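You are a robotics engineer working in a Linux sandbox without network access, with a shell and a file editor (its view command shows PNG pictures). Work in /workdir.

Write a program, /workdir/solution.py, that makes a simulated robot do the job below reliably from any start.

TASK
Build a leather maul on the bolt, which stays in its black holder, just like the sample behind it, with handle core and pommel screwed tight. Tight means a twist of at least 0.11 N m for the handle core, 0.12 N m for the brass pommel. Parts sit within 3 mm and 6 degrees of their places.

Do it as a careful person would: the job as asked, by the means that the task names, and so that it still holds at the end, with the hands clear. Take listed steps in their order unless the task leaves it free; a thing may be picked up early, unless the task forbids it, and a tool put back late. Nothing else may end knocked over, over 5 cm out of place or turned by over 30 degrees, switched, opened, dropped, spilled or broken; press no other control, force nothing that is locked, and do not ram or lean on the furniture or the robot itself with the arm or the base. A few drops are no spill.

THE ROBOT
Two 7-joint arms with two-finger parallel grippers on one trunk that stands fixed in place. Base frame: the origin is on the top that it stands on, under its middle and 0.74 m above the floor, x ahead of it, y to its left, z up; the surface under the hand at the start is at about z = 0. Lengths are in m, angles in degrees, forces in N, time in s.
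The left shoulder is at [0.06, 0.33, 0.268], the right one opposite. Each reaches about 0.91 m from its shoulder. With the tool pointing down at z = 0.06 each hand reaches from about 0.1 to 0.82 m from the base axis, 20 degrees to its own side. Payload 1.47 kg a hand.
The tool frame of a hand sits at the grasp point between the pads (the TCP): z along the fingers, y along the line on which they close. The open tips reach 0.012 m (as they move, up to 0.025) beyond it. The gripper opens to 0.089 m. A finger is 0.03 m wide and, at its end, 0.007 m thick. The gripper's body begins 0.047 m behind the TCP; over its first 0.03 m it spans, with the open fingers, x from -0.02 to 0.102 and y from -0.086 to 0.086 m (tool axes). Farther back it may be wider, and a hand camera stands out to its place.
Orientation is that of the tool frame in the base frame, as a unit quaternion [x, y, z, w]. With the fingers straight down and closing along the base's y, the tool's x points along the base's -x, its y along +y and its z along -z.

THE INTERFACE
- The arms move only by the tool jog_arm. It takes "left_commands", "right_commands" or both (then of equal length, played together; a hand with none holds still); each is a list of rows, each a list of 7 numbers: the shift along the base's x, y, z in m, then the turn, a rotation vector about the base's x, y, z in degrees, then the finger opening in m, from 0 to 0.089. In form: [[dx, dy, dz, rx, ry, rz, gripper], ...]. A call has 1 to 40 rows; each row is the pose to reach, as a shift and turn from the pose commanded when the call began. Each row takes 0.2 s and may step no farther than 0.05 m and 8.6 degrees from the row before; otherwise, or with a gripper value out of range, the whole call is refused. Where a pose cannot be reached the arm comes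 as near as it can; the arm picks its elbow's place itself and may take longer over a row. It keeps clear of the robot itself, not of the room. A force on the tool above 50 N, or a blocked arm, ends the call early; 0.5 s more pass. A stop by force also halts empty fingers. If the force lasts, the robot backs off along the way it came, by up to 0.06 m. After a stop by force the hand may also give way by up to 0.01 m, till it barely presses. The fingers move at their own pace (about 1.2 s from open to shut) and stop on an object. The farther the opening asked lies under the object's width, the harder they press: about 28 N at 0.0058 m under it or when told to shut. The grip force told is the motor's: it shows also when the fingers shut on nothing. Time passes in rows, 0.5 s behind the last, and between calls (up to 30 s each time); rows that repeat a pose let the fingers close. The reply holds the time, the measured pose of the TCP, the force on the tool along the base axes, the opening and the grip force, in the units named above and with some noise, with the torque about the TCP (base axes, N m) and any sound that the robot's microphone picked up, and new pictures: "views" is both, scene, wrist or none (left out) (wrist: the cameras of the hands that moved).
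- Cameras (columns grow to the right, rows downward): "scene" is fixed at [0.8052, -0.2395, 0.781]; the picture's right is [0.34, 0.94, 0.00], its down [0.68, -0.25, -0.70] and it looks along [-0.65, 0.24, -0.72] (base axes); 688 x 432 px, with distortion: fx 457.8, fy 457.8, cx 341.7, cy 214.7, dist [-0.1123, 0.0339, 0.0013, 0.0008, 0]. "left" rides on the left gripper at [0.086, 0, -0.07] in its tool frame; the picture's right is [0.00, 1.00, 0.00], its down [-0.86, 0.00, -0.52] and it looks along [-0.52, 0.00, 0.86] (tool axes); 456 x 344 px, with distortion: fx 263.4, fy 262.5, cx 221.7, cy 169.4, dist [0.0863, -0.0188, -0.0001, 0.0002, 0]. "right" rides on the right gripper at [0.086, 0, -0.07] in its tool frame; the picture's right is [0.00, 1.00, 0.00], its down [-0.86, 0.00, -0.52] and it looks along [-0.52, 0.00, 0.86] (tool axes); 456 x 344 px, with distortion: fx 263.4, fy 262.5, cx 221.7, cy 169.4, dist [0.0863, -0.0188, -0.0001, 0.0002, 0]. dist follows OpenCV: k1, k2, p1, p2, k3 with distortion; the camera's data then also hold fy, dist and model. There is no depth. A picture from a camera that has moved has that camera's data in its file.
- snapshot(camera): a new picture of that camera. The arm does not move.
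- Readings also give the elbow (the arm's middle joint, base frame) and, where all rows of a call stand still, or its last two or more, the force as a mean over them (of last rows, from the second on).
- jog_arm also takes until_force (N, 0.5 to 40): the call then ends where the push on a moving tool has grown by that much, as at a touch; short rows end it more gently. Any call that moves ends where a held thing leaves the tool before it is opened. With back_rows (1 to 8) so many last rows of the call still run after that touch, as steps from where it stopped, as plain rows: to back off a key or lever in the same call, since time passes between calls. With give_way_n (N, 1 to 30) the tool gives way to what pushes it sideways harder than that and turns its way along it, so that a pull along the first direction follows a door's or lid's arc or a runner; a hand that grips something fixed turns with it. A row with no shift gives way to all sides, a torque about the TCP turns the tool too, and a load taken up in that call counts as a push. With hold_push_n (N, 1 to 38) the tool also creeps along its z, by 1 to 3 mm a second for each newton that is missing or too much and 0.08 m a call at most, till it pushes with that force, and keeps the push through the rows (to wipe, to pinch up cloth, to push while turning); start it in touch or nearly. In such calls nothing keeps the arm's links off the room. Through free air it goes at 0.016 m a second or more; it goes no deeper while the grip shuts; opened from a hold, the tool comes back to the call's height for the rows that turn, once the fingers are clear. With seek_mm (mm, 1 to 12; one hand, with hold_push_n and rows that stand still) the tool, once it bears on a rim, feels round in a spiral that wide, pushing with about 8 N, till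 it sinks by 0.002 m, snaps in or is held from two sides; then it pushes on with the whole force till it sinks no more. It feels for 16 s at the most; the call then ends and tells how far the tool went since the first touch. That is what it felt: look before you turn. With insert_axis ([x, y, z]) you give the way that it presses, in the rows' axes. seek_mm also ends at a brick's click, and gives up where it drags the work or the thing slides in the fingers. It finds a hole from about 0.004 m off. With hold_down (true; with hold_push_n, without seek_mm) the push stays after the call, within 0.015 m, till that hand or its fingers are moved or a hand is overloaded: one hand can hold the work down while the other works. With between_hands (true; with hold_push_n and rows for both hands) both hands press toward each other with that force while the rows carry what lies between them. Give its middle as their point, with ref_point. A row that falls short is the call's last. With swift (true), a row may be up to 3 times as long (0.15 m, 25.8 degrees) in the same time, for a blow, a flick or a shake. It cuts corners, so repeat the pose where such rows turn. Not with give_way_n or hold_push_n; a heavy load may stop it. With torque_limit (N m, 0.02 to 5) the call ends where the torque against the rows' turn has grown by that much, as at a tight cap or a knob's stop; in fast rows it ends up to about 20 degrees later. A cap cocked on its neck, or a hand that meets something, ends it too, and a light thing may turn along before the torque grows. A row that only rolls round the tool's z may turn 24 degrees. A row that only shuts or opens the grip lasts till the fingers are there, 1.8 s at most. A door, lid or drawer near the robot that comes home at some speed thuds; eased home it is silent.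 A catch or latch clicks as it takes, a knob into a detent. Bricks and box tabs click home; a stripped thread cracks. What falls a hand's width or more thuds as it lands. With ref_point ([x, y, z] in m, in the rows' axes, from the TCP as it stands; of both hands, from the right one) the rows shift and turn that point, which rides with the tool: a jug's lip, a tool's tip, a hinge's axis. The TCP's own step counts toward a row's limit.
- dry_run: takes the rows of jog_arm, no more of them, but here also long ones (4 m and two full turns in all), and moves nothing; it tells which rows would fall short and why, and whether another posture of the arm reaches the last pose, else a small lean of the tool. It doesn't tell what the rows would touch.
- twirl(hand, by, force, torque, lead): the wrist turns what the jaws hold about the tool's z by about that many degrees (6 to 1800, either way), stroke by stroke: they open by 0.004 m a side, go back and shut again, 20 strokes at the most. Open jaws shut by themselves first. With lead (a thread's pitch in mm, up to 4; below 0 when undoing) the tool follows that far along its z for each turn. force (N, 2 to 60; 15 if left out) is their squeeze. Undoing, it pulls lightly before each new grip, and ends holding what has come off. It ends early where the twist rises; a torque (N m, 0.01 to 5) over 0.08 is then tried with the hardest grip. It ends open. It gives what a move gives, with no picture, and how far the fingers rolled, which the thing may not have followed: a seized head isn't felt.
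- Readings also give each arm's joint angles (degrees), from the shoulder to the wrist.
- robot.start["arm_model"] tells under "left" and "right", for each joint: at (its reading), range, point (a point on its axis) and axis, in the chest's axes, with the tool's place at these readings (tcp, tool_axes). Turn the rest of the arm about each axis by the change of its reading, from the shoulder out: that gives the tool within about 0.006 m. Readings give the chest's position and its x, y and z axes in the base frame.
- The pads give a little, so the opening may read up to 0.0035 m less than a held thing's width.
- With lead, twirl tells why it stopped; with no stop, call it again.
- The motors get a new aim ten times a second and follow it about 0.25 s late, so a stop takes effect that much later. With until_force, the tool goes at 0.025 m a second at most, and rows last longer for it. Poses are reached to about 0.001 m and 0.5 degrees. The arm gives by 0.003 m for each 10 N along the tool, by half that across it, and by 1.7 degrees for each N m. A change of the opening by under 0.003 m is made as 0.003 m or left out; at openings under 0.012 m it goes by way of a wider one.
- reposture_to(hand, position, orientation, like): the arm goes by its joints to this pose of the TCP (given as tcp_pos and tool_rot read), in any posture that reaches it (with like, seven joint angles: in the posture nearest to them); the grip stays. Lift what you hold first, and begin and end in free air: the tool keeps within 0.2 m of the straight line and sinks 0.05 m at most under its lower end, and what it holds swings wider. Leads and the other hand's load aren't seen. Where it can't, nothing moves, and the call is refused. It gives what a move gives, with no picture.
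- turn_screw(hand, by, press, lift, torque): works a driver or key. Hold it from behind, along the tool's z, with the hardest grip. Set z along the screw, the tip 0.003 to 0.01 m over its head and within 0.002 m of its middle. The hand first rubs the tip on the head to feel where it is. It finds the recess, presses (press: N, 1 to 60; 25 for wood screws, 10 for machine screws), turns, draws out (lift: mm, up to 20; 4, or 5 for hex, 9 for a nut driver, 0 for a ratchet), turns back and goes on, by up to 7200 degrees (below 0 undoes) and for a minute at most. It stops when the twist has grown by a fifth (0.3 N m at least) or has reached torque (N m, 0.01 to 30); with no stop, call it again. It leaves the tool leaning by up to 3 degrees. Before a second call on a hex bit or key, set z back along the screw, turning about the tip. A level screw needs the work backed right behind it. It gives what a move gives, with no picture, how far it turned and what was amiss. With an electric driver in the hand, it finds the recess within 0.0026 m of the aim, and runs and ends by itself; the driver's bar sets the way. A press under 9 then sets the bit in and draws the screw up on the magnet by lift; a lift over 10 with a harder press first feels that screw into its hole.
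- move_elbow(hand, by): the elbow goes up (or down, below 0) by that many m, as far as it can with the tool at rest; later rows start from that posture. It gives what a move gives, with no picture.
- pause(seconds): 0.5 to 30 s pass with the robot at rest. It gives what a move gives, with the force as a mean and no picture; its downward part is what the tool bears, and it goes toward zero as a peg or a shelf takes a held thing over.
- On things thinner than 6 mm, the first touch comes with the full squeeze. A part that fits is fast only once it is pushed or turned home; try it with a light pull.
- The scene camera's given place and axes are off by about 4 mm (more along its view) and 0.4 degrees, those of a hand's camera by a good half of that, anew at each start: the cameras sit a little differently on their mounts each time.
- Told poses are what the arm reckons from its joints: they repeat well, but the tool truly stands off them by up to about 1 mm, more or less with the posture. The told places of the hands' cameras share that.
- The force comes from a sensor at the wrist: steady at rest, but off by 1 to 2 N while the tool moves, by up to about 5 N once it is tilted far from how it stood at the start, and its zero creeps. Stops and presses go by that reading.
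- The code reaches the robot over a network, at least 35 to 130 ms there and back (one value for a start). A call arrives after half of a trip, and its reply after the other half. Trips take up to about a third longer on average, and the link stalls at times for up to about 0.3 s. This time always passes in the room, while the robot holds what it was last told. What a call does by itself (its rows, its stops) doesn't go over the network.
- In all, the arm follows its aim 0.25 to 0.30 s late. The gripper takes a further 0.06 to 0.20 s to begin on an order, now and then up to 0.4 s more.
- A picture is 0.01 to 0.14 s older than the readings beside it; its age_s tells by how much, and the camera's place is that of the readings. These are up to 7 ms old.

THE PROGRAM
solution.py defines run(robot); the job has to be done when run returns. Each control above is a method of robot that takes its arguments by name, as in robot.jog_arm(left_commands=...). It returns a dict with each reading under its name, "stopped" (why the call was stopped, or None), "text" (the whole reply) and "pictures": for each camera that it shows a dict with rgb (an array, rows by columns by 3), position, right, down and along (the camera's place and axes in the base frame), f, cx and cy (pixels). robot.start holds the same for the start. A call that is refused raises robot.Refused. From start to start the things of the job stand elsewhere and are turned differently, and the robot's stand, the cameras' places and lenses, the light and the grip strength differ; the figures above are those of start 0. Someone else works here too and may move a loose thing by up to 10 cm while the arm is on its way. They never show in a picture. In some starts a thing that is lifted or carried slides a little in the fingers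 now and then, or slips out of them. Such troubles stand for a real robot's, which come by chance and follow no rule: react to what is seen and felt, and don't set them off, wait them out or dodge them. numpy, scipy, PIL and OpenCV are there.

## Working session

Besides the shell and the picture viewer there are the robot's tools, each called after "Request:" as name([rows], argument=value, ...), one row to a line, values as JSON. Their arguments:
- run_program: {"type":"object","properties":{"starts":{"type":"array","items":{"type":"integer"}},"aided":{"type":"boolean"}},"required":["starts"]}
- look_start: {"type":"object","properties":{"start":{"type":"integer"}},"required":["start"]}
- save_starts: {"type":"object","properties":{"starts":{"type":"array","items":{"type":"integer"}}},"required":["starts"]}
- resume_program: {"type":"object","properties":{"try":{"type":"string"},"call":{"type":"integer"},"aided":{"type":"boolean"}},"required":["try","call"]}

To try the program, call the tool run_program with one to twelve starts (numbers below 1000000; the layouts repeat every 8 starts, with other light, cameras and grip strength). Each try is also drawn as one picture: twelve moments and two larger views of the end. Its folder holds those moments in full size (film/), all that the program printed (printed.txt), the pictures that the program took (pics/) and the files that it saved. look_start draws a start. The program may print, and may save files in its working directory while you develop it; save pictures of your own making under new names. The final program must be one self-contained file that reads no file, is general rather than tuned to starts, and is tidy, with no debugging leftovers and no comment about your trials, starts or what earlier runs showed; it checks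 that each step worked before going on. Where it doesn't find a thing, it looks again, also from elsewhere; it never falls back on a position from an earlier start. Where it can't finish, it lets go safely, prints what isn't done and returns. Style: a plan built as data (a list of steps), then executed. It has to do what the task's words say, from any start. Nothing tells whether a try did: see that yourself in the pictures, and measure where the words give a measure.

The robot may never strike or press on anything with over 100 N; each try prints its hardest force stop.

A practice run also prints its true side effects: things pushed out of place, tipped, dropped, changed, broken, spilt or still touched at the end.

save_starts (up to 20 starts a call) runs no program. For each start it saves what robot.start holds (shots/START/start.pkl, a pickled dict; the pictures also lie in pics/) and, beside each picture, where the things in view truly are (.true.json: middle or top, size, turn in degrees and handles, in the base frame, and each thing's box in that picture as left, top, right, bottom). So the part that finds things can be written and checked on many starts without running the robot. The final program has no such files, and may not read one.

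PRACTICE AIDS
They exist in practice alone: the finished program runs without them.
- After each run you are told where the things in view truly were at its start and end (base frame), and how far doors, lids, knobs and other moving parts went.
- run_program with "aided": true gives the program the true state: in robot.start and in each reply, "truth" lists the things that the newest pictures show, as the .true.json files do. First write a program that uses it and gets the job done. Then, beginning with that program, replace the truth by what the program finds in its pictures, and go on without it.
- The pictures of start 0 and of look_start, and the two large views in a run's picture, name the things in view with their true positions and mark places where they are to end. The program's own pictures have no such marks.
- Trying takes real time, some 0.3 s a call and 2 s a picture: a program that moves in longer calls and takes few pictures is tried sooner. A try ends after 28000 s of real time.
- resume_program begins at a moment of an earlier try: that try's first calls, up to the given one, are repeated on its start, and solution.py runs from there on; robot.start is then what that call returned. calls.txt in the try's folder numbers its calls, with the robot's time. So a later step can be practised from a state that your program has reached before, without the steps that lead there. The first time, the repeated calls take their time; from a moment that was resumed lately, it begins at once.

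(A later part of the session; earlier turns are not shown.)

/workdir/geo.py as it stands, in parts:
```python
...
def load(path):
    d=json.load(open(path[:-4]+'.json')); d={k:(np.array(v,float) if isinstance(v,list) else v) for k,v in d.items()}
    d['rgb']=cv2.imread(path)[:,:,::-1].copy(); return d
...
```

```bash
cd /workdir && sed -n 1340,1766p solution.py
```

```text
            if part.fallen:
                seen = [s for s in seen if not part.near(s.foot)]
            elif match:
                seen.remove(match)
                part.add(match)
            elif not self.hidden(view, part.foot) and bare(view, part.foot):
                self.parts.remove(part)
        for sighting in seen:
            if sighting.score > 0.5:
                self.note(Part(sighting.name, sighting.foot, sightings=[sighting]))

    def note(self, part):
        self.parts = [part] + [other for other in self.parts if not other.near(part.foot)]

    def named(self, name):
        return [part for part in self.parts if part.name == name]

    def missing(self, name):
        """Whether fewer such parts are known than should still be lying on the bench."""
        return len(self.named(name)) + self.built.count(name) < [*HEAD, CORE, *self.washers, POMMEL].count(name)

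    def search(self, name):
        """Look over the bench for a missing part, which may have fallen over."""
        views, guesses = [], []
        for hand in sorted(HANDS, key=self.parked):
            here = self.rig.pos(hand)
            for post in sorted(SEARCH_POSTS, key=lambda post: np.linalg.norm(post - here)):
                if view := self.look_from(hand, post):
                    views.append(view)
                    self.refresh(view, (0.2, 0.0), 0.5)
                    guesses += sight_fallen(view, name, np.array(self.fixtures() + TRUNK_PILLARS))
                    self.note_fallen(guesses, views)
                    if len(views) > 1 and not self.missing(name):
                        return

    def note_fallen(self, guesses, views):
        """Take the best guess that two pictures bear out better than they do any known part at its place."""
        fits = []
        for guess in guesses:
            showing = [view for view in views if not self.hidden(view, guess.foot)
                       and view.sample(outline(view, guess.shape, guess.foot, guess.up)[0])[1].mean() > 0.8]
            if len(showing) > 1 and (fit := guess.fit(showing)).score > 0.55 and all(
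                    part.fit(showing).score < fit.score for part in self.parts if part.near(fit.foot)):
                fits.append(fit)
        if fits:
            best = max(fits, key=lambda fit: fit.score)
            self.note(Part(guesses[0].name, best.foot, best.up))

    def choose(self, name):
        """The parts of that name, or only a fallen one; the bench is searched if one is missing."""
        if self.missing(name):
            self.search(name)
        if not self.named(name):
            raise Failed(f"no {name} was found")
        return [part for part in self.named(name) if part.fallen] or self.named(name)

    # Taking parts

    def grasps(self, part):
        """The ways to take a part, the best first: tilt, the foot's place in the tool frame, yaws, extra cost."""
        if not part.fallen:
            return [(tilt, hold_offset(part.shape, tilt, share), YAWS,
                     0 if (tilt, share) == GRIPS[0] else 30 + 0.5 * abs(tilt) + 40 * abs(share - 0.5))
                    for tilt, share in GRIPS]
        heading = np.degrees(np.arctan2(part.up[1], part.up[0]))
        poses = [(heading + (180 if tilt > 0 else 0), tilt) for tilt in RIGHTING_TILTS]
        return [(tilt, fallen_offset(part, yaw, tilt), YAWS if part.up[2] < -0.9 else [yaw], 0) for yaw, tilt in poses
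                if release_tilts(part.shape, standing_tilt(part.up @ tool_axes(yaw, float(tilt))))]

    def best_grasp(self, parts, without=()):
        """The cost of the best grasp, its part and the way to it: upright if there is room for that."""
        options = []
        for grasps in zip(*map(self.grasps, parts)):
            for part, (tilt, offset, yaws, extra) in zip(parts, grasps):
                lifts = (0.03, 0.085) if part.shape.rod and not part.fallen else (0.04, 0.135)
                spheres = hand_spheres(width_of(part.shape) + PLAY)
                for hand in HANDS:
                    if reach := self.reach(hand, part.foot, offset, tilt, lifts, spheres, (part, *without), yaws=yaws):
                        options.append((reach.cost + extra, part, reach))
            if any(reach.clearance >= GOOD_CLEARANCE for _, _, reach in options):
                break
        return min(options, key=lambda option: option[0], default=(np.inf, None, None))

    def plan_grasp(self, parts):
        """One of the parts and the way to it, or a neighbour that is better put aside first."""
        cost, part, reach = self.best_grasp(parts)
        if reach is None or reach.clearance < GOOD_CLEARANCE:
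            for neighbour in self.parts:
                near = [p for p in parts if np.linalg.norm(p.foot - neighbour.foot) < neighbour.shape.height + 0.06]
                if near and neighbour not in parts and self.best_grasp(near, [neighbour])[0] < cost - 50:
                    other = self.best_grasp([neighbour])
                    if other[0] < cost:
                        return other[1:]
        if reach is None:
            raise Failed(f"the {parts[0].name} is out of reach")
        return part, reach

    def take(self, part, reach):
        rig, hand, name, planned = self.rig, reach.hand, part.name, part.foot
        opening = width_of(part.shape) + PLAY
        rig.set_fingers(hand, opening)
        self.travel(reach)
        self.refresh(rig.look(hand), planned)
        space = Space(hand, PARKED, self.pillars(but=[part]))
        if (part not in self.parts or part.name != name or np.linalg.norm(part.foot - planned) > 0.004
                or space.clearance(reach.postures, hand_spheres(opening), bench=False).min()
                < min(reach.clearance, GOOD_CLEARANCE) - 0.003):
            raise Mishap(f"the {name}, or something near it, is not where it was")
        rig.follow(hand, reach.postures[1:2])
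        try:
            self.close_on(part, reach)
        finally:
            self.back_out(reach)

    def confirm(self, part, view):
        """The part's exact place in a close picture, if it is still there and lies as was thought."""
        fit = part.fit([view], reaches=WIDE_SEARCH)
        if part.shape.flips and not part.fallen:
            flipped = Part(part.name, part.foot + part.shape.height * UP, -UP)
            if flipped.fit([view], reaches=WIDE_SEARCH).score > max(fit.score + 0.1, 0.4):
                self.note(flipped)
                raise Mishap(f"the {part.name} lies upside down")
        least = 0.22 if part.name == POMMEL else 0.35   # the dome has a soft outline
        if fit.score < least or np.linalg.norm(fit.foot - part.foot) > 0.005:
            self.parts.remove(part)
            raise Blocked(f"the {part.name} is no longer where it was")
        part.foot = fit.foot
        return fit

    def close_on(self, part, reach):
        rig, hand, shape = self.rig, reach.hand, part.shape
        fit = self.confirm(part, rig.look(hand))
        pos = fit.foot - reach.axes @ reach.offset
        if rig.move(hand, pos + reach.back(0.024), reach.axes, until_force=6) or rig.move(
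                hand, pos, reach.axes, pace=0.003, until_force=6):
            raise Blocked(f"the fingers met something beside the {part.name}")
        if np.linalg.norm(rig.pos(hand) - pos) > 0.002:
            raise Blocked(f"the hand fell short of the {part.name}")
        rig.set_fingers(hand, width_of(shape) - SQUEEZE)
        if not self.between_fingers(hand, shape):
            rig.set_fingers(hand, width_of(shape) + PLAY)
            raise Mishap(f"the fingers did not close on the {part.name}")
        self.parts.remove(part)
        view = rig.look(hand)
        foot, up = np.array([fit.foot - view.tcp, fit.up]) @ view.tool_axes * [1, 0, 1]
        self.hold = Hold(hand, part.name, foot, unit(up), None if part.fallen else view)

    def between_fingers(self, hand, shape):
        return -0.0055 < self.rig.gap(hand) - width_of(shape) < 0.0015

    def check_hold(self):
        hold = self.hold
        if hold and not self.between_fingers(hold.hand, hold.shape):
            self.let_go()
            raise Mishap(f"the {hold.name} has slipped out of the fingers")

    def let_go(self):
        hold, self.hold = self.hold, None
        self.rig.set_fingers(hold.hand, width_of(hold.shape) + PLAY)

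    def free_spot(self):
        """The way to a place on the bench where the held part can be let go."""
        hold = self.hold
        spots = bench_grid(0.0, 0.01, FREE_BENCH).reshape(-1, 3)
        pillars = np.array(self.pillars() + TRUNK_PILLARS)
        room = pillar_gaps(spots, np.full(len(spots), hold.shape.radius), pillars)
        room = np.minimum((room - 0.05 * (pillars[:, 3] > 0.05)).min(axis=1), 0.06)
        merit = room - 0.05 * np.linalg.norm(spots - self.rig.pos(hold.hand), axis=1)
        spheres = hand_spheres(width_of(hold.shape) + PLAY)
        for tilt in release_tilts(hold.shape, standing_tilt(hold.up)):
            lifts = (0.02 + 0.02 * np.cos(np.radians(tilt)), 0.135)
            for spot in spots[np.argsort(-merit)[:200:10]]:
                reach = self.reach(hold.hand, spot + hold.foot_height(tilt) * UP, hold.foot, tilt, lifts, spheres)
                if reach and reach.clearance >= GOOD_CLEARANCE / 2:
                    return spot, reach
        raise Failed(f"there is no room to put the {hold.name} down")

    def set_down(self):
        """Put the held part on the bench, as nearly upright as the hand can turn it."""
        rig, hold = self.rig, self.hold
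        spot, reach = self.free_spot()
        self.travel(reach)
        rig.follow(hold.hand, reach.postures[1:2])
        self.check_hold()
        if not rig.move(hold.hand, reach.pos + 0.015 * UP, reach.axes, until_force=5):
            rig.move(hold.hand, reach.pos - 0.001 * UP, pace=0.0015, until_force=3)
        self.let_go()
        if reach.tilt == standing_tilt(hold.up):
            self.note(Part(hold.name, spot))
        self.back_out(reach)

    def fetch(self, name):
        """End with the named part held upright, straight below the hand."""
        self.check_hold()
        for _ in range(TRIES):
            if self.hold and not (self.hold.name == name and self.hold.true):
                self.set_down()
            if self.hold:
                return
            self.take(*self.plan_grasp(self.choose(name)))
            self.check_hold()
        raise Failed(f"the {name} could not be taken upright")

    # Building

    def on_axis(self, hand, height):
        return self.bolt[hand] * [1, 1, 0] + height * UP

    def hover(self, hand, offset, roll=None):
        """Bring the tool's point `offset` above the rod."""
        place = self.on_axis(hand, self.rod_top() + HOVER)
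        reach = self.reach(hand, place, offset, 0, (0.0, 0.0), self.tool_spheres(hand), roll=roll)
        if reach is None:
            raise Failed("the bolt is out of reach")
        self.travel(reach)
        return reach

    def over_rod(self, name, roll=None):
        """Bring the named part just above the rod; tells the tool's height for a foot at z = 0."""
        self.fetch(name)
        rig, hold = self.rig, self.hold
        reach = self.hover(hold.hand, hold.foot, roll)
        self.check_hold()
        if slide_between(hold.seen, rig.look(hold.hand), hold.shape, hold.foot) > MOST_SLIDE:
            hold.seen = None
            raise Mishap(f"the {name} has slid in the fingers")
        rig.move(hold.hand, reach.pos - (HOVER - 0.012) * UP, reach.axes)
        return hold.foot[2]

    def lower(self, hand, height, pace, force):
        """Go straight down, to the height or to a touch; tells how far above the height that is."""
        self.rig.move(hand, self.rig.aim[hand][0] * [1, 1, 0] + height * UP, pace=pace, until_force=force)
        return self.rig.pos(hand)[2] - height

    def withdraw(self, hand):
        reach = self.hold.foot[2] if self.hold else tip_reach(self.rig.gap(hand))
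        self.rig.rise(hand, max(self.rod_top() + reach + HOVER - self.rig.aim[hand][0][2], 0.0))

    def enter(self, hand, height):
        """Go down to the height, feeling for the hole if the held part meets the rod's end."""
        for _ in range(2):
            short = self.lower(hand, height, 0.0015, 4)
            self.check_hold()
            if short < 0.0015:
                return
            self.rig.jog(hand, np.zeros((3, 6)), hold_push_n=8, seek_mm=4)
            if self.rig.pos(hand)[2] < height + 0.0015:
                return
        self.hold.seen = None
        raise Mishap(f"the {self.hold.name} did not go over the rod")

    def slide_on(self, name):
        """Slide a part down the rod: onto the stack, or as far as the palm allows."""
        level = self.over_rod(name)
        hand, shape = self.hold.hand, self.hold.shape
        shoulder = CORE_FOOT + SHAPES[CORE].rod[1] if CORE in self.built else BOLT_TOP
        lowest = max(level + self.stack_top() - 0.001, self.rod_top() - PALM_DEPTH + 0.005)
        try:
            self.enter(hand, max(level + shoulder - 0.006, lowest + 0.002))
            if self.lower(hand, lowest, 0.004, 8) > 0.004 and self.between_fingers(hand, shape):
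                self.rig.jog(hand, np.zeros((10, 6)), hold_push_n=15)
                if self.rig.pos(hand)[2] > lowest + 0.004:
                    self.hold.seen = None
                    raise Mishap(f"the {name} did not go down to its place")
            self.let_go()
        finally:
            self.withdraw(hand)

    def stack_lead(self, name):
        """How much better the hovering hand sees the stack with the named part than without it."""
        view, top = self.rig.look(self.course.hand), self.on_axis(self.course.hand, self.stack_top())
        part, below = SHAPES[name], SHAPES[self.built[-1]] if self.built else BOSS
        return face_match(view, top + part.height * UP, part) - face_match(view, top, below)

    def slipped_on(self, name):
        """Whether a part that was lost over the rod is on the stack, after a nudge in case it hangs on the tip."""
        hand = self.course.hand
        lost = self.mishaps and not self.hold and self.missing(name)
        if not lost or np.hypot(*(self.rig.pos(hand) - self.bolt[hand])[:2]) > 0.04:
            return False
        self.rig.set_fingers(hand, ASTRIDE_ROD)
        self.hover(hand, tip_reach(ASTRIDE_ROD) * UP)
        self.lower(hand, self.rod_top() + tip_reach(ASTRIDE_ROD) - 0.008, 0.003, 3)
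        self.withdraw(hand)
        return self.stack_lead(name) > CLEAR_LEAD

    def thread(self, name):
        """Put a part with a bore on the stack, and see that it is there."""
        if not self.slipped_on(name):
            self.slide_on(name)
            if self.stack_lead(name) < -CLEAR_LEAD:
                raise Mishap(f"the {name} is not on the stack")
        self.built.append(name)

    def thread_band(self, band):
        self.thread(self.washers[band])

    def screw(self, name):
        """Set a part on its thread and run it down to its seat."""
        self.fetch(name)
        rig, hand = self.rig, self.hold.hand
        level = self.over_rod(name, roll=-110 * MIRROR[hand][1])
        try:
            self.enter(hand, level + self.rod_top() - THREAD_ENTRY[name])
            turned = stroke = 200
            rig.jog(hand, rolls(turned, 10), hold_push_n=5, torque_limit=0.1)
            while stroke > 90 and turned < 360 * MOST_TURNS:
                stroke = rig.twirl(hand, 480, SEATED_TWIST)
                turned += stroke
            if not FEWEST_TURNS < turned / 360 < MOST_TURNS:
                self.unscrew()
                raise Mishap(f"the thread of the {name} did not take")
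            self.let_go()
            self.built.append(name)
        finally:
            self.withdraw(hand)

    def tighten(self, name, needed):
        """Twist the topmost part by its brass; for the core from the side, as the fingers slip on its thin rod."""
        rig, brass = self.rig, Shape("brass", SHAPES[name].profile)
        opening = width_of(brass) + 2.5 * PLAY
        tilt, share, yaws, press = SIDE_GRIP if SHAPES[name].rod else TOP_GRIP
        offset, lifts = hold_offset(brass, tilt, share), (0.045 * np.cos(np.radians(tilt)), 0.135)
        feet = {hand: self.on_axis(hand, self.stack_top() - brass.height + 0.001) for hand in HANDS}
        reaches = [self.reach(hand, feet[hand], offset, tilt, lifts, hand_spheres(opening), yaws=yaws)
                   for hand in HANDS]
        reach = min(filter(None, reaches), key=lambda reach: reach.cost, default=None)
        if reach is None:
            raise Failed(f"the {name} is out of reach")
        rig.set_fingers(reach.hand, opening)
        self.travel(reach)
        rig.follow(reach.hand, reach.postures[1:2])
        try:
            if rig.move(reach.hand, reach.pos, reach.axes, pace=0.004, until_force=6):
                raise Blocked(f"the fingers met something beside the {name}")
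            twist = self.wring(reach.hand, brass, feet[reach.hand], press, needed + AIMED_SPARE)
        finally:
            self.back_out(reach)
        if twist < needed + LEAST_SPARE:
            raise Mishap(f"the {name} took a twist of only {twist:.2f} N m")

    def wring(self, hand, shape, middle, press, aim):
        """Grip, swing step by step and let go; tells the hardest twist, less what the open hand reads."""
        rig, opening = self.rig, self.rig.opening[hand]
        twists = [rig.twist(hand, middle)]
        rig.set_fingers(hand, 0.0)
        if self.between_fingers(hand, shape):
            rig.rise(hand, -press)
            while len(twists) < 13 and twists[-1] - twists[0] < aim:
                twists.append(rig.twist(hand, middle, 2.0))
            rig.rise(hand, press)
        rig.set_fingers(hand, opening)
        return np.max(twists - np.linspace(twists[0], rig.twist(hand, middle), len(twists)))

    def unscrew(self):
        """Take the part off its thread again, to be set down and gripped afresh."""
        rig, hold = self.rig, self.hold
        hold.seen = None
        for _ in range(int(MOST_TURNS / 2)):
            rig.twirl(hold.hand, -720, 0.3)
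            if self.between_fingers(hold.hand, hold.shape):
                break
        rig.set_fingers(hold.hand, width_of(hold.shape) - SQUEEZE)
        self.check_hold()
        if rig.move(hold.hand, rig.pos(hold.hand) + 0.008 * UP, pace=0.001, until_force=5):
            self.let_go()
            self.built.append(hold.name)
            raise Failed(f"the {hold.name} is stuck on its thread")

    def inspect(self):
        """Look at the finished maul from the side."""
        for hand in sorted(HANDS, key=self.parked):
            x, y, _ = self.bolt[hand]
            view = self.look_from(hand, (x + 0.20, y, 0.27), tilt=-25.0)
            foot = view and find_maul(view, ((x - 0.01, x + 0.01), (y - 0.01, y + 0.01)), GRIP_FOOT)
            if foot is not None and read_grip(view, np.array([x, y, GRIP_FOOT])) == self.washers:
                return
        raise Failed("the maul does not look like the sample")

    # Keeping on

    def attempt(self, action, *arguments):
        """Do a step, trying again after each mishap."""
        self.shunned, self.mishaps = [], 0
        while True:
            try:
                return action(self, *arguments)
            except Mishap as mishap:
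                self.mishaps += 1
                if self.mishaps == TRIES:
                    raise
                print(f"{mishap}; trying again")
                if isinstance(mishap, Blocked) and self.course:
                    self.shunned.append(self.course)

    def empty_hands(self):
        self.check_hold()
        if self.hold:
            self.set_down()


PLAN = [
    ("find the bolt, the sample and the parts", Job.survey),
    *[(f"put on the {name}", Job.thread, name) for name in HEAD],
    (f"screw on the {CORE}", Job.screw, CORE),
    (f"tighten the {CORE}", Job.tighten, CORE, 0.11),
    *[(f"put on washer {band + 1}", Job.thread_band, band) for band in range(BANDS)],
    (f"screw on the {POMMEL}", Job.screw, POMMEL),
    (f"tighten the {POMMEL}", Job.tighten, POMMEL, 0.12),
    ("compare the maul with the sample", Job.inspect),
]


def run(robot):
    job = Job(robot)
    for index, (_, *step) in enumerate(PLAN):
        try:
            job.attempt(*step)
        except Exception as failure:   # whatever stopped the job, the hands are still to be emptied
            print(f"Stopped because {failure}. Not done: {'; '.join(words for words, *_ in PLAN[index:])}.")
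            break
    else:
        print("The maul is built.")
    try:
        job.attempt(Job.empty_hands)
    except Failed as failure:
        print(f"A part is still held, because {failure}.")
```

```bash
cd /workdir && python3 - <<'E'
from PIL import Image, ImageDraw
import json
names=['150_left','155_left','157_left','161_left','171_left','173_left','178_left','197_left','201_left']
W,H=456,344
im=Image.new('RGB',(W*3,H*3))
for i,n in enumerate(names):
    p=Image.open(f'runs/038_start55/pics/{n}.png').convert('RGB')
    j=json.load(open(f'runs/038_start55/pics/{n}.json'))
    d=ImageDraw.Draw(p); d.text((4,4),n+' '+str([round(x,3) for x in j['position']]),fill=(255,255,0))
    im.paste(p,((i%3)*W,(i//3)*H))
im.save('/tmp/m55.png')
E
ls; cat src/z_dev.py | head -80
```

```text
__pycache__
arm.py
base.py
build.sh
dev.py
exp.sh
fake.py
geo.py
kin.py
mont.py
ov.py
pics
runs
shots
solution.py
src
start0
sumry.py
t_ba.py
t_c.py
t_cl.py
t_co.py
t_co2.py
t_col.py
t_col2.py
t_det.py
t_e.py
t_f.py
t_g.py
t_h.py
t_k.py
t_kin.py
t_meas.py
t_p.py
t_r.py
t_r2.py
t_s.py
t_s2.py
t_s3.py
t_s4.py
t_sh.py
t_sh2.py
t_sh3.py
t_st.py
t_st2.py
t_st3.py
t_st4.py
t_st5.py
t_t.py
t_v.py
t_w.py
tmp
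tp.sh


# ---- development wrapper (not part of the final program)
import pickle as _pk, time as _time, traceback as _tb, builtins as _bi
np.set_printoptions(precision=1, suppress=True, linewidth=200)
_f = open("dbg.txt", "w")
def dbg(*a): _f.write(" ".join(map(str, a)) + "\n"); _f.flush()
def print(*a): dbg("##", *a); _bi.print(*a)
_N = [0]; _T0 = _time.time(); _views = []
_call = Rig.call
def _logged(self, control, **k):
    _N[0] += 1
    try: r = _call(self, control, **k)
    except Exception as e:
        dbg(_N[0], control, "EXC", e); raise
    if control == "snapshot": dbg(_N[0], "snap", k["camera"]); return r
    h = k.get("hand") or ("left" if "left_commands" in k else "right")
    ex = {a: b for a, b in k.items() if a not in ("hand", "position", "orientation", "like") and not a.endswith("commands")}
    if "like" in k: ex["dq"] = int(np.abs(self.joints(h) - k["like"]).max())
    if h + "_commands" in k: c = k[h + "_commands"]; ex["n"] = len(c); ex["d"] = (np.array(c[-1]) * [1e3, 1e3, 1e3, 1, 1, 1, 1e3]).round(1).tolist()
    dbg(_N[0], "%.1f" % self.state["time_s"], control[:5], h[0], self.pos(h) * 1000, self.joints(h).round().astype(int), "F", self.read(h, "wrist_force"), "T", (self.read(h, "ft_torque") * 1000).round().astype(int), "g %.1f/%.0f" % (self.gap(h) * 1000, self.read(h, "gripper_force")), str(ex).replace("'", ""), r or "")
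    extra = [l for l in self.state["text"].split("\n") if not l.startswith(("left_", "right_", "time_s", "chest")) and l.strip()]
    if extra and (r or control not in ("reposture_to",) and (len(ex) > 3 or control != "jog_arm") or any(not l.startswith(("left joints allow", "right joints allow")) for l in extra)): dbg("     >", " | ".join(extra)[:500])
    return r
Rig.call = _logged
_ERR = []
def _track(name):
    f = getattr(Rig, name)
    def g(self, hand, *a, **k):
        r = f(self, hand, *a, **k)
        _ERR.append((name, hand, _N[0], self.pos(hand) - self.aim[hand][0], Rotation.from_matrix(self.axes(hand) @ self.aim[hand][1].T).as_rotvec(degrees=True), r, dict(k)))
        return r
    setattr(Rig, name, g)
_track("jog"); _track("follow")
_twist = Rig.twist
def _twist2(self, *a):
    r = _twist(self, *a); dbg("  twist %.0f" % (r * 1000)); return r
Rig.twist = _twist2
_slide = slide_between
def slide_between(*a):
    r = _slide(*a); dbg("  slide", r); return r
_look = Rig.look
def _look2(self, hand):
    v = _look(self, hand); v.n = _N[0]
    j = _JOB[0]
    _views.append(dict(n=_N[0], hand=hand, pic=dict(self.state["pictures"][hand], position=v.told_pos), gap=self.gap(hand), mount=self.mount[hand], wood=v.wood, pos=self.pos(hand), axes=self.axes(hand),
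                       hold=None if j.hold is None else dict(vars(j.hold), seen=None), built=list(j.built), bolt=dict(j.bolt), fixtures=j.fixtures(), parts=[(p.name, p.foot) for p in j.parts], by=_tb.extract_stack()[-2].name))
    return v
Rig.look = _look2
_JOB = [None]; _STATES = {}
def _state(j):
    return dict(ups=[p.up.tolist() for p in j.parts], parts=[(p.name, p.foot.tolist(), p.weight) for p in j.parts], built=list(j.built), washers=j.washers, bolt={h: b.tolist() for h, b in j.bolt.items()},
                sample=None if j.sample is None else j.sample.tolist(), mount={h: m.tolist() for h, m in j.rig.mount.items()}, wood={h: None if m is None else m.tolist() for h, m in j.rig.wood.items()},
                opening=dict(j.rig.opening), strays={h: [np.mean(s, axis=0).tolist()] * 20 if s else [] for h, s in j.rig.strays.items()}, hold=None if j.hold is None else {k: (v.tolist() if isinstance(v, np.ndarray) else v) for k, v in vars(j.hold).items() if k != 'seen'})
_init = Job.__init__
def _init2(self, robot):
    _init(self, robot); _JOB[0] = self
Job.__init__ = _init2
def _wrap(name):
    f = getattr(Job, name)
    def g(self, *a, **k):
        if name in ("thread", "screw", "inspect", "tighten", "search"):
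            _STATES[_N[0]] = _state(self)
            dbg("=====", name, *a, "after call", _N[0], "real %.0f" % (_time.time() - _T0))
        r = f(self, *a, **k)
        if name == "plan_grasp": dbg("  grasp", r[0].name, r[0].foot[:2] * 1000, r[1].hand, "tilt", r[1].tilt, "clear %.0f" % (r[1].clearance * 1000), r[1].postures[0].round().astype(int))
        if name == "see_held": dbg("  held", (r - self.hold.foot) * 1000)
        if name == "search": dbg("  found", [(p.name, (p.foot * 1000).round().tolist(), p.up.round(2).tolist()) for p in self.named(a[0])])
        if name == "free_spot": dbg("  spot", r[0] * 1000, "tilt", r[1].tilt, "standing", standing_tilt(self.hold.up), "clear %.0f" % (r[1].clearance * 1000))
        if name == "stack_lead": dbg("  lead %.2f" % r)
        if name == "lower": dbg("  above %.1f" % (r * 1000))
        if name == "survey":
            dbg("  bolt", {h: b * 1000 for h, b in self.bolt.items()}, "sample", self.sample * 1000, [w[:3] for w in self.washers])
            dbg("  parts", "; ".join("%s %d %d w%.1f" % (p.name, *p.foot[:2] * 1000, p.weight) for p in self.parts))
        return r
    setattr(Job, name, g)
    PLAN[:] = [(w, g if act is f else act, *rest) for w, act, *rest in PLAN]
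for _n in ("thread", "screw", "inspect", "plan_grasp", "survey", "see_held", "lower", "tighten", "search", "free_spot", "stack_lead"):
    if hasattr(Job, _n): _wrap(_n)
def _restore(robot, S):
```

View /tmp/m55.png

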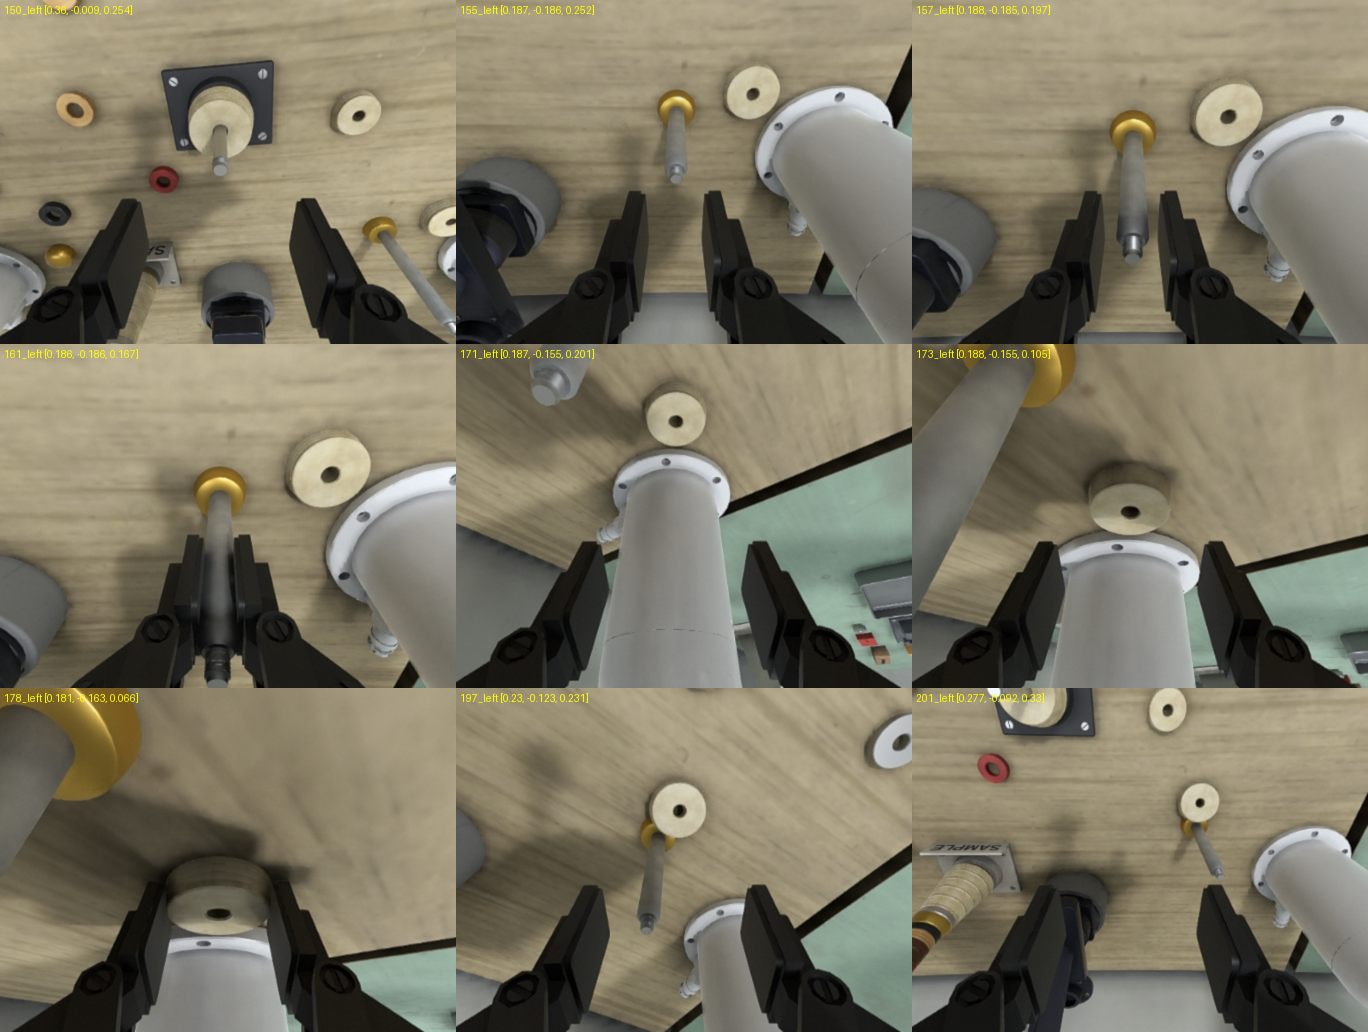

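```bash
cd /workdir && ls src && sed -n 80,140p src/z_dev.py && cat exp.sh && cat sumry.py | head -60
```

```text
a_kin.py
b_vis.py
c_find.py
d_rig.py
e_job.py
x_survey.py
z_dev.py
def _restore(robot, S):
    j = Job(robot); A = np.array
    j.parts = [Part(n, A(f), A(u), [Sighting(None, n, A(f), w)]) for (n, f, w), u in zip(S["parts"], S.get("ups", [UP] * 30))]
    j.built, j.washers, j.bolt, j.sample, j.surveyed = S["built"], S["washers"], {h: A(b) for h, b in S["bolt"].items()}, A(S["sample"]), True
    j.rig.mount = {h: A(m) for h, m in S["mount"].items()}; j.rig.wood = {h: A(m) for h, m in S["wood"].items()}; j.rig.opening = S["opening"]; j.rig.strays = S.get("strays", j.rig.strays)
    if S["hold"]: j.hold = Hold(**{k: (A(v) if isinstance(v, list) else v) for k, v in S["hold"].items() if k not in ("tilt", "seen")})
    return j
_run = run
def run(robot):
    try:
        if "_experiment" in globals(): _experiment(robot)
        else: _run(robot)
    except Exception:
        dbg(_tb.format_exc()); _bi.print(_tb.format_exc()[-600:])
    finally:
        if _JOB[0]: _STATES[_N[0]] = _state(_JOB[0])
        _pk.dump(_ERR, open("err.pkl", "wb")); _pk.dump(_views, open("views.pkl", "wb")); _pk.dump(_STATES, open("states.pkl", "wb"))
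        dbg("end real %.0f" % (_time.time() - _T0))
#!/bin/bash
# exp.sh RUN CALL file : dev build that resumes with the job's state of that call
cd /workdir
python3 - "$1" "$2" > tmp/state.py <<'P'
import pickle,sys
S=pickle.load(open(f'runs/{sys.argv[1]}/states.pkl','rb')); k=int(sys.argv[2])
if k not in S: print(sorted(S),file=sys.stderr); k=min(c for c in S if c>=k)
print('_S=',repr(S[k]).replace('np.float64','').replace('np.int64','')); print('_N[0]=',sys.argv[2])
P
./build.sh dev tmp/state.py $3
import sys,re
for run in sys.argv[1:]:
    print('#',run)
    out=[]
    for l in open(f'runs/{run}/dbg.txt'):
        l=l.rstrip()
        if l.startswith('====='): m=re.match(r'===== (\w+) (.*?) ?after call (\d+)',l); out.append('\n%s@%s:'%(m.group(2)[:7] or m.group(1),m.group(3)))
        elif l.startswith('  grasp'): m=re.search(r'\[(.*?)\] (\w)\w+ tilt (\S+) clear (\d+)',l); out.append('G(%s)%s t%s c%s'%(','.join('%.0f'%float(x) for x in m.group(1).split()),m.group(2),m.group(3),m.group(4)))
        elif l.startswith('  held'): v=re.findall(r'-?[\d.]+',l); out.append('h%s,%s'%(v[0],v[1]))
        elif l.startswith('  slide'): out.append('s'+l.split()[1])
        elif l.startswith('  lead'): out.append('L'+l.split()[1])
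        elif l.startswith('  above'): out.append('a'+l.split()[1])
        elif l.startswith('  twist'): out.append('TW'+l.split()[1])
        elif l.startswith('##'): out.append('<<'+l[3:].replace('; trying again','')[-45:]+'>>')
        elif 'seek_mm:' in l: out.append('SEEK')
        elif 'hold_push_n: 15' in l: out.append('PUSH')
        elif 'fingers rolled' in l: out.append('tw'+re.search(r'rolled: (\S+)',l).group(1)+('!' if 'stopped' in l else ''))
    print(' '.join(out))
```

```bash
cd /workdir && for d in runs/036_* runs/027_* runs/024_*; do n=$(grep -c "===== search" $d/dbg.txt); p=$(grep "^  parts" $d/dbg.txt | head -1 | tr ';' '\n' | wc -l); s=$(grep -c "  spot" $d/dbg.txt); echo "$d parts=$p searches=$n setdowns=$s"; grep -h "left the tool" $d/dbg.txt | grep -v "^##\|^     >" | cut -c1-130; done
```

```text
runs/036_start40 parts=20 searches=0 setdowns=2
runs/036_start41 parts=20 searches=1 setdowns=2
runs/036_start42 parts=20 searches=0 setdowns=3
runs/036_start43 parts=19 searches=2 setdowns=4
runs/036_start44 parts=20 searches=1 setdowns=3
runs/036_start45 parts=20 searches=0 setdowns=1
runs/036_start46 parts=20 searches=0 setdowns=1
runs/036_start47 parts=20 searches=1 setdowns=3
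runs/036_start48 parts=20 searches=0 setdowns=2
runs/036_start49 parts=20 searches=0 setdowns=2
runs/036_start50 parts=20 searches=1 setdowns=3
75 146.7 jog_a l [ 412.2 -107.8   63.7] [ 50  29   1 106  -1  45 -74] F [-0.1  0.6 -0.1] T [-90 -10   0] g 49.9/0 {n: 4, d: [-0.0,
runs/036_start51 parts=19 searches=2 setdowns=4
runs/027_start32 parts=20 searches=0 setdowns=2
runs/027_start33 parts=20 searches=1 setdowns=3
226 352.1 repos l [ 118.4 -110.7  210.4] [ 80  -4   3 124   0  59 -69] F [0.7 0.2 0.1] T [-40 110   0] g 4.8/0 {dq: 6} stopped (le
runs/027_start34 parts=20 searches=0 setdowns=3
runs/027_start35 parts=20 searches=1 setdowns=6
runs/027_start36 parts=20 searches=0 setdowns=2
runs/027_start37 parts=20 searches=1 setdowns=2
129 213.4 jog_a l [462.5 -35.7  65.5] [ 40  26   2 111  -2  43 -57] F [-0.1 -0.1 -0.5] T [ 30 -30 -10] g 38.0/0 {n: 4, d: [0.5, 0.
runs/027_start38 parts=20 searches=1 setdowns=1
runs/027_start39 parts=20 searches=1 setdowns=3
207 342.3 repos l [ 312.4 -188.1  201.7] [ 65  21  -1  94   0  64 123] F [ 0.3 -0.2  1. ] T [ 40 -20   0] g 30.4/0 {dq: 7} stopped
runs/024_start24 parts=20 searches=1 setdowns=2
runs/024_start25 parts=20 searches=5 setdowns=3
55 101.6 repos l [ 147.6 -206.5  160.2] [ 79  18   2 106  -1  57   6] F [ 0.2 -0.2  0. ] T [20 30  0] g 39.6/0 {dq: 2} stopped (le
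191 334.0 repos l [385.2 -24.8 160.6] [  43    6    4  121   -1   52 -157] F [ 0.6 -0.3 -0.2] T [50 70  0] g 37.6/0 {dq: 4} stoppe
349 711.9 jog_a r [320.6 219.1  66.9] [ 62  37   3  92  -2  51 -94] F [-0.4  0.1 -0.1] T [-20 -80   0] g 21.3/0 {n: 4, d: [0.3, 0.
385 788.1 jog_a r [91.9 95.  67. ] [ 83   8   3 138  -1  35  76] F [ 0.   0.5 -0.7] T [-60 -10  10] g 21.3/0 {n: 4, d: [0.1, 0.9, 
runs/024_start26 parts=20 searches=1 setdowns=5
runs/024_start27 parts=20 searches=1 setdowns=16
runs/024_start28 parts=20 searches=0 setdowns=3
runs/024_start29 parts=20 searches=1 setdowns=3
runs/024_start30 parts=20 searches=2 setdowns=3
146 249.3 repos l [ 262.  -211.    66.1] [ 68  32   1 102  -1  47   0] F [ 0.1 -0.1 -0.3] T [10 10  0] g 34.0/0 {dq: 12} stopped (
runs/024_start31 parts=20 searches=1 setdowns=8
```

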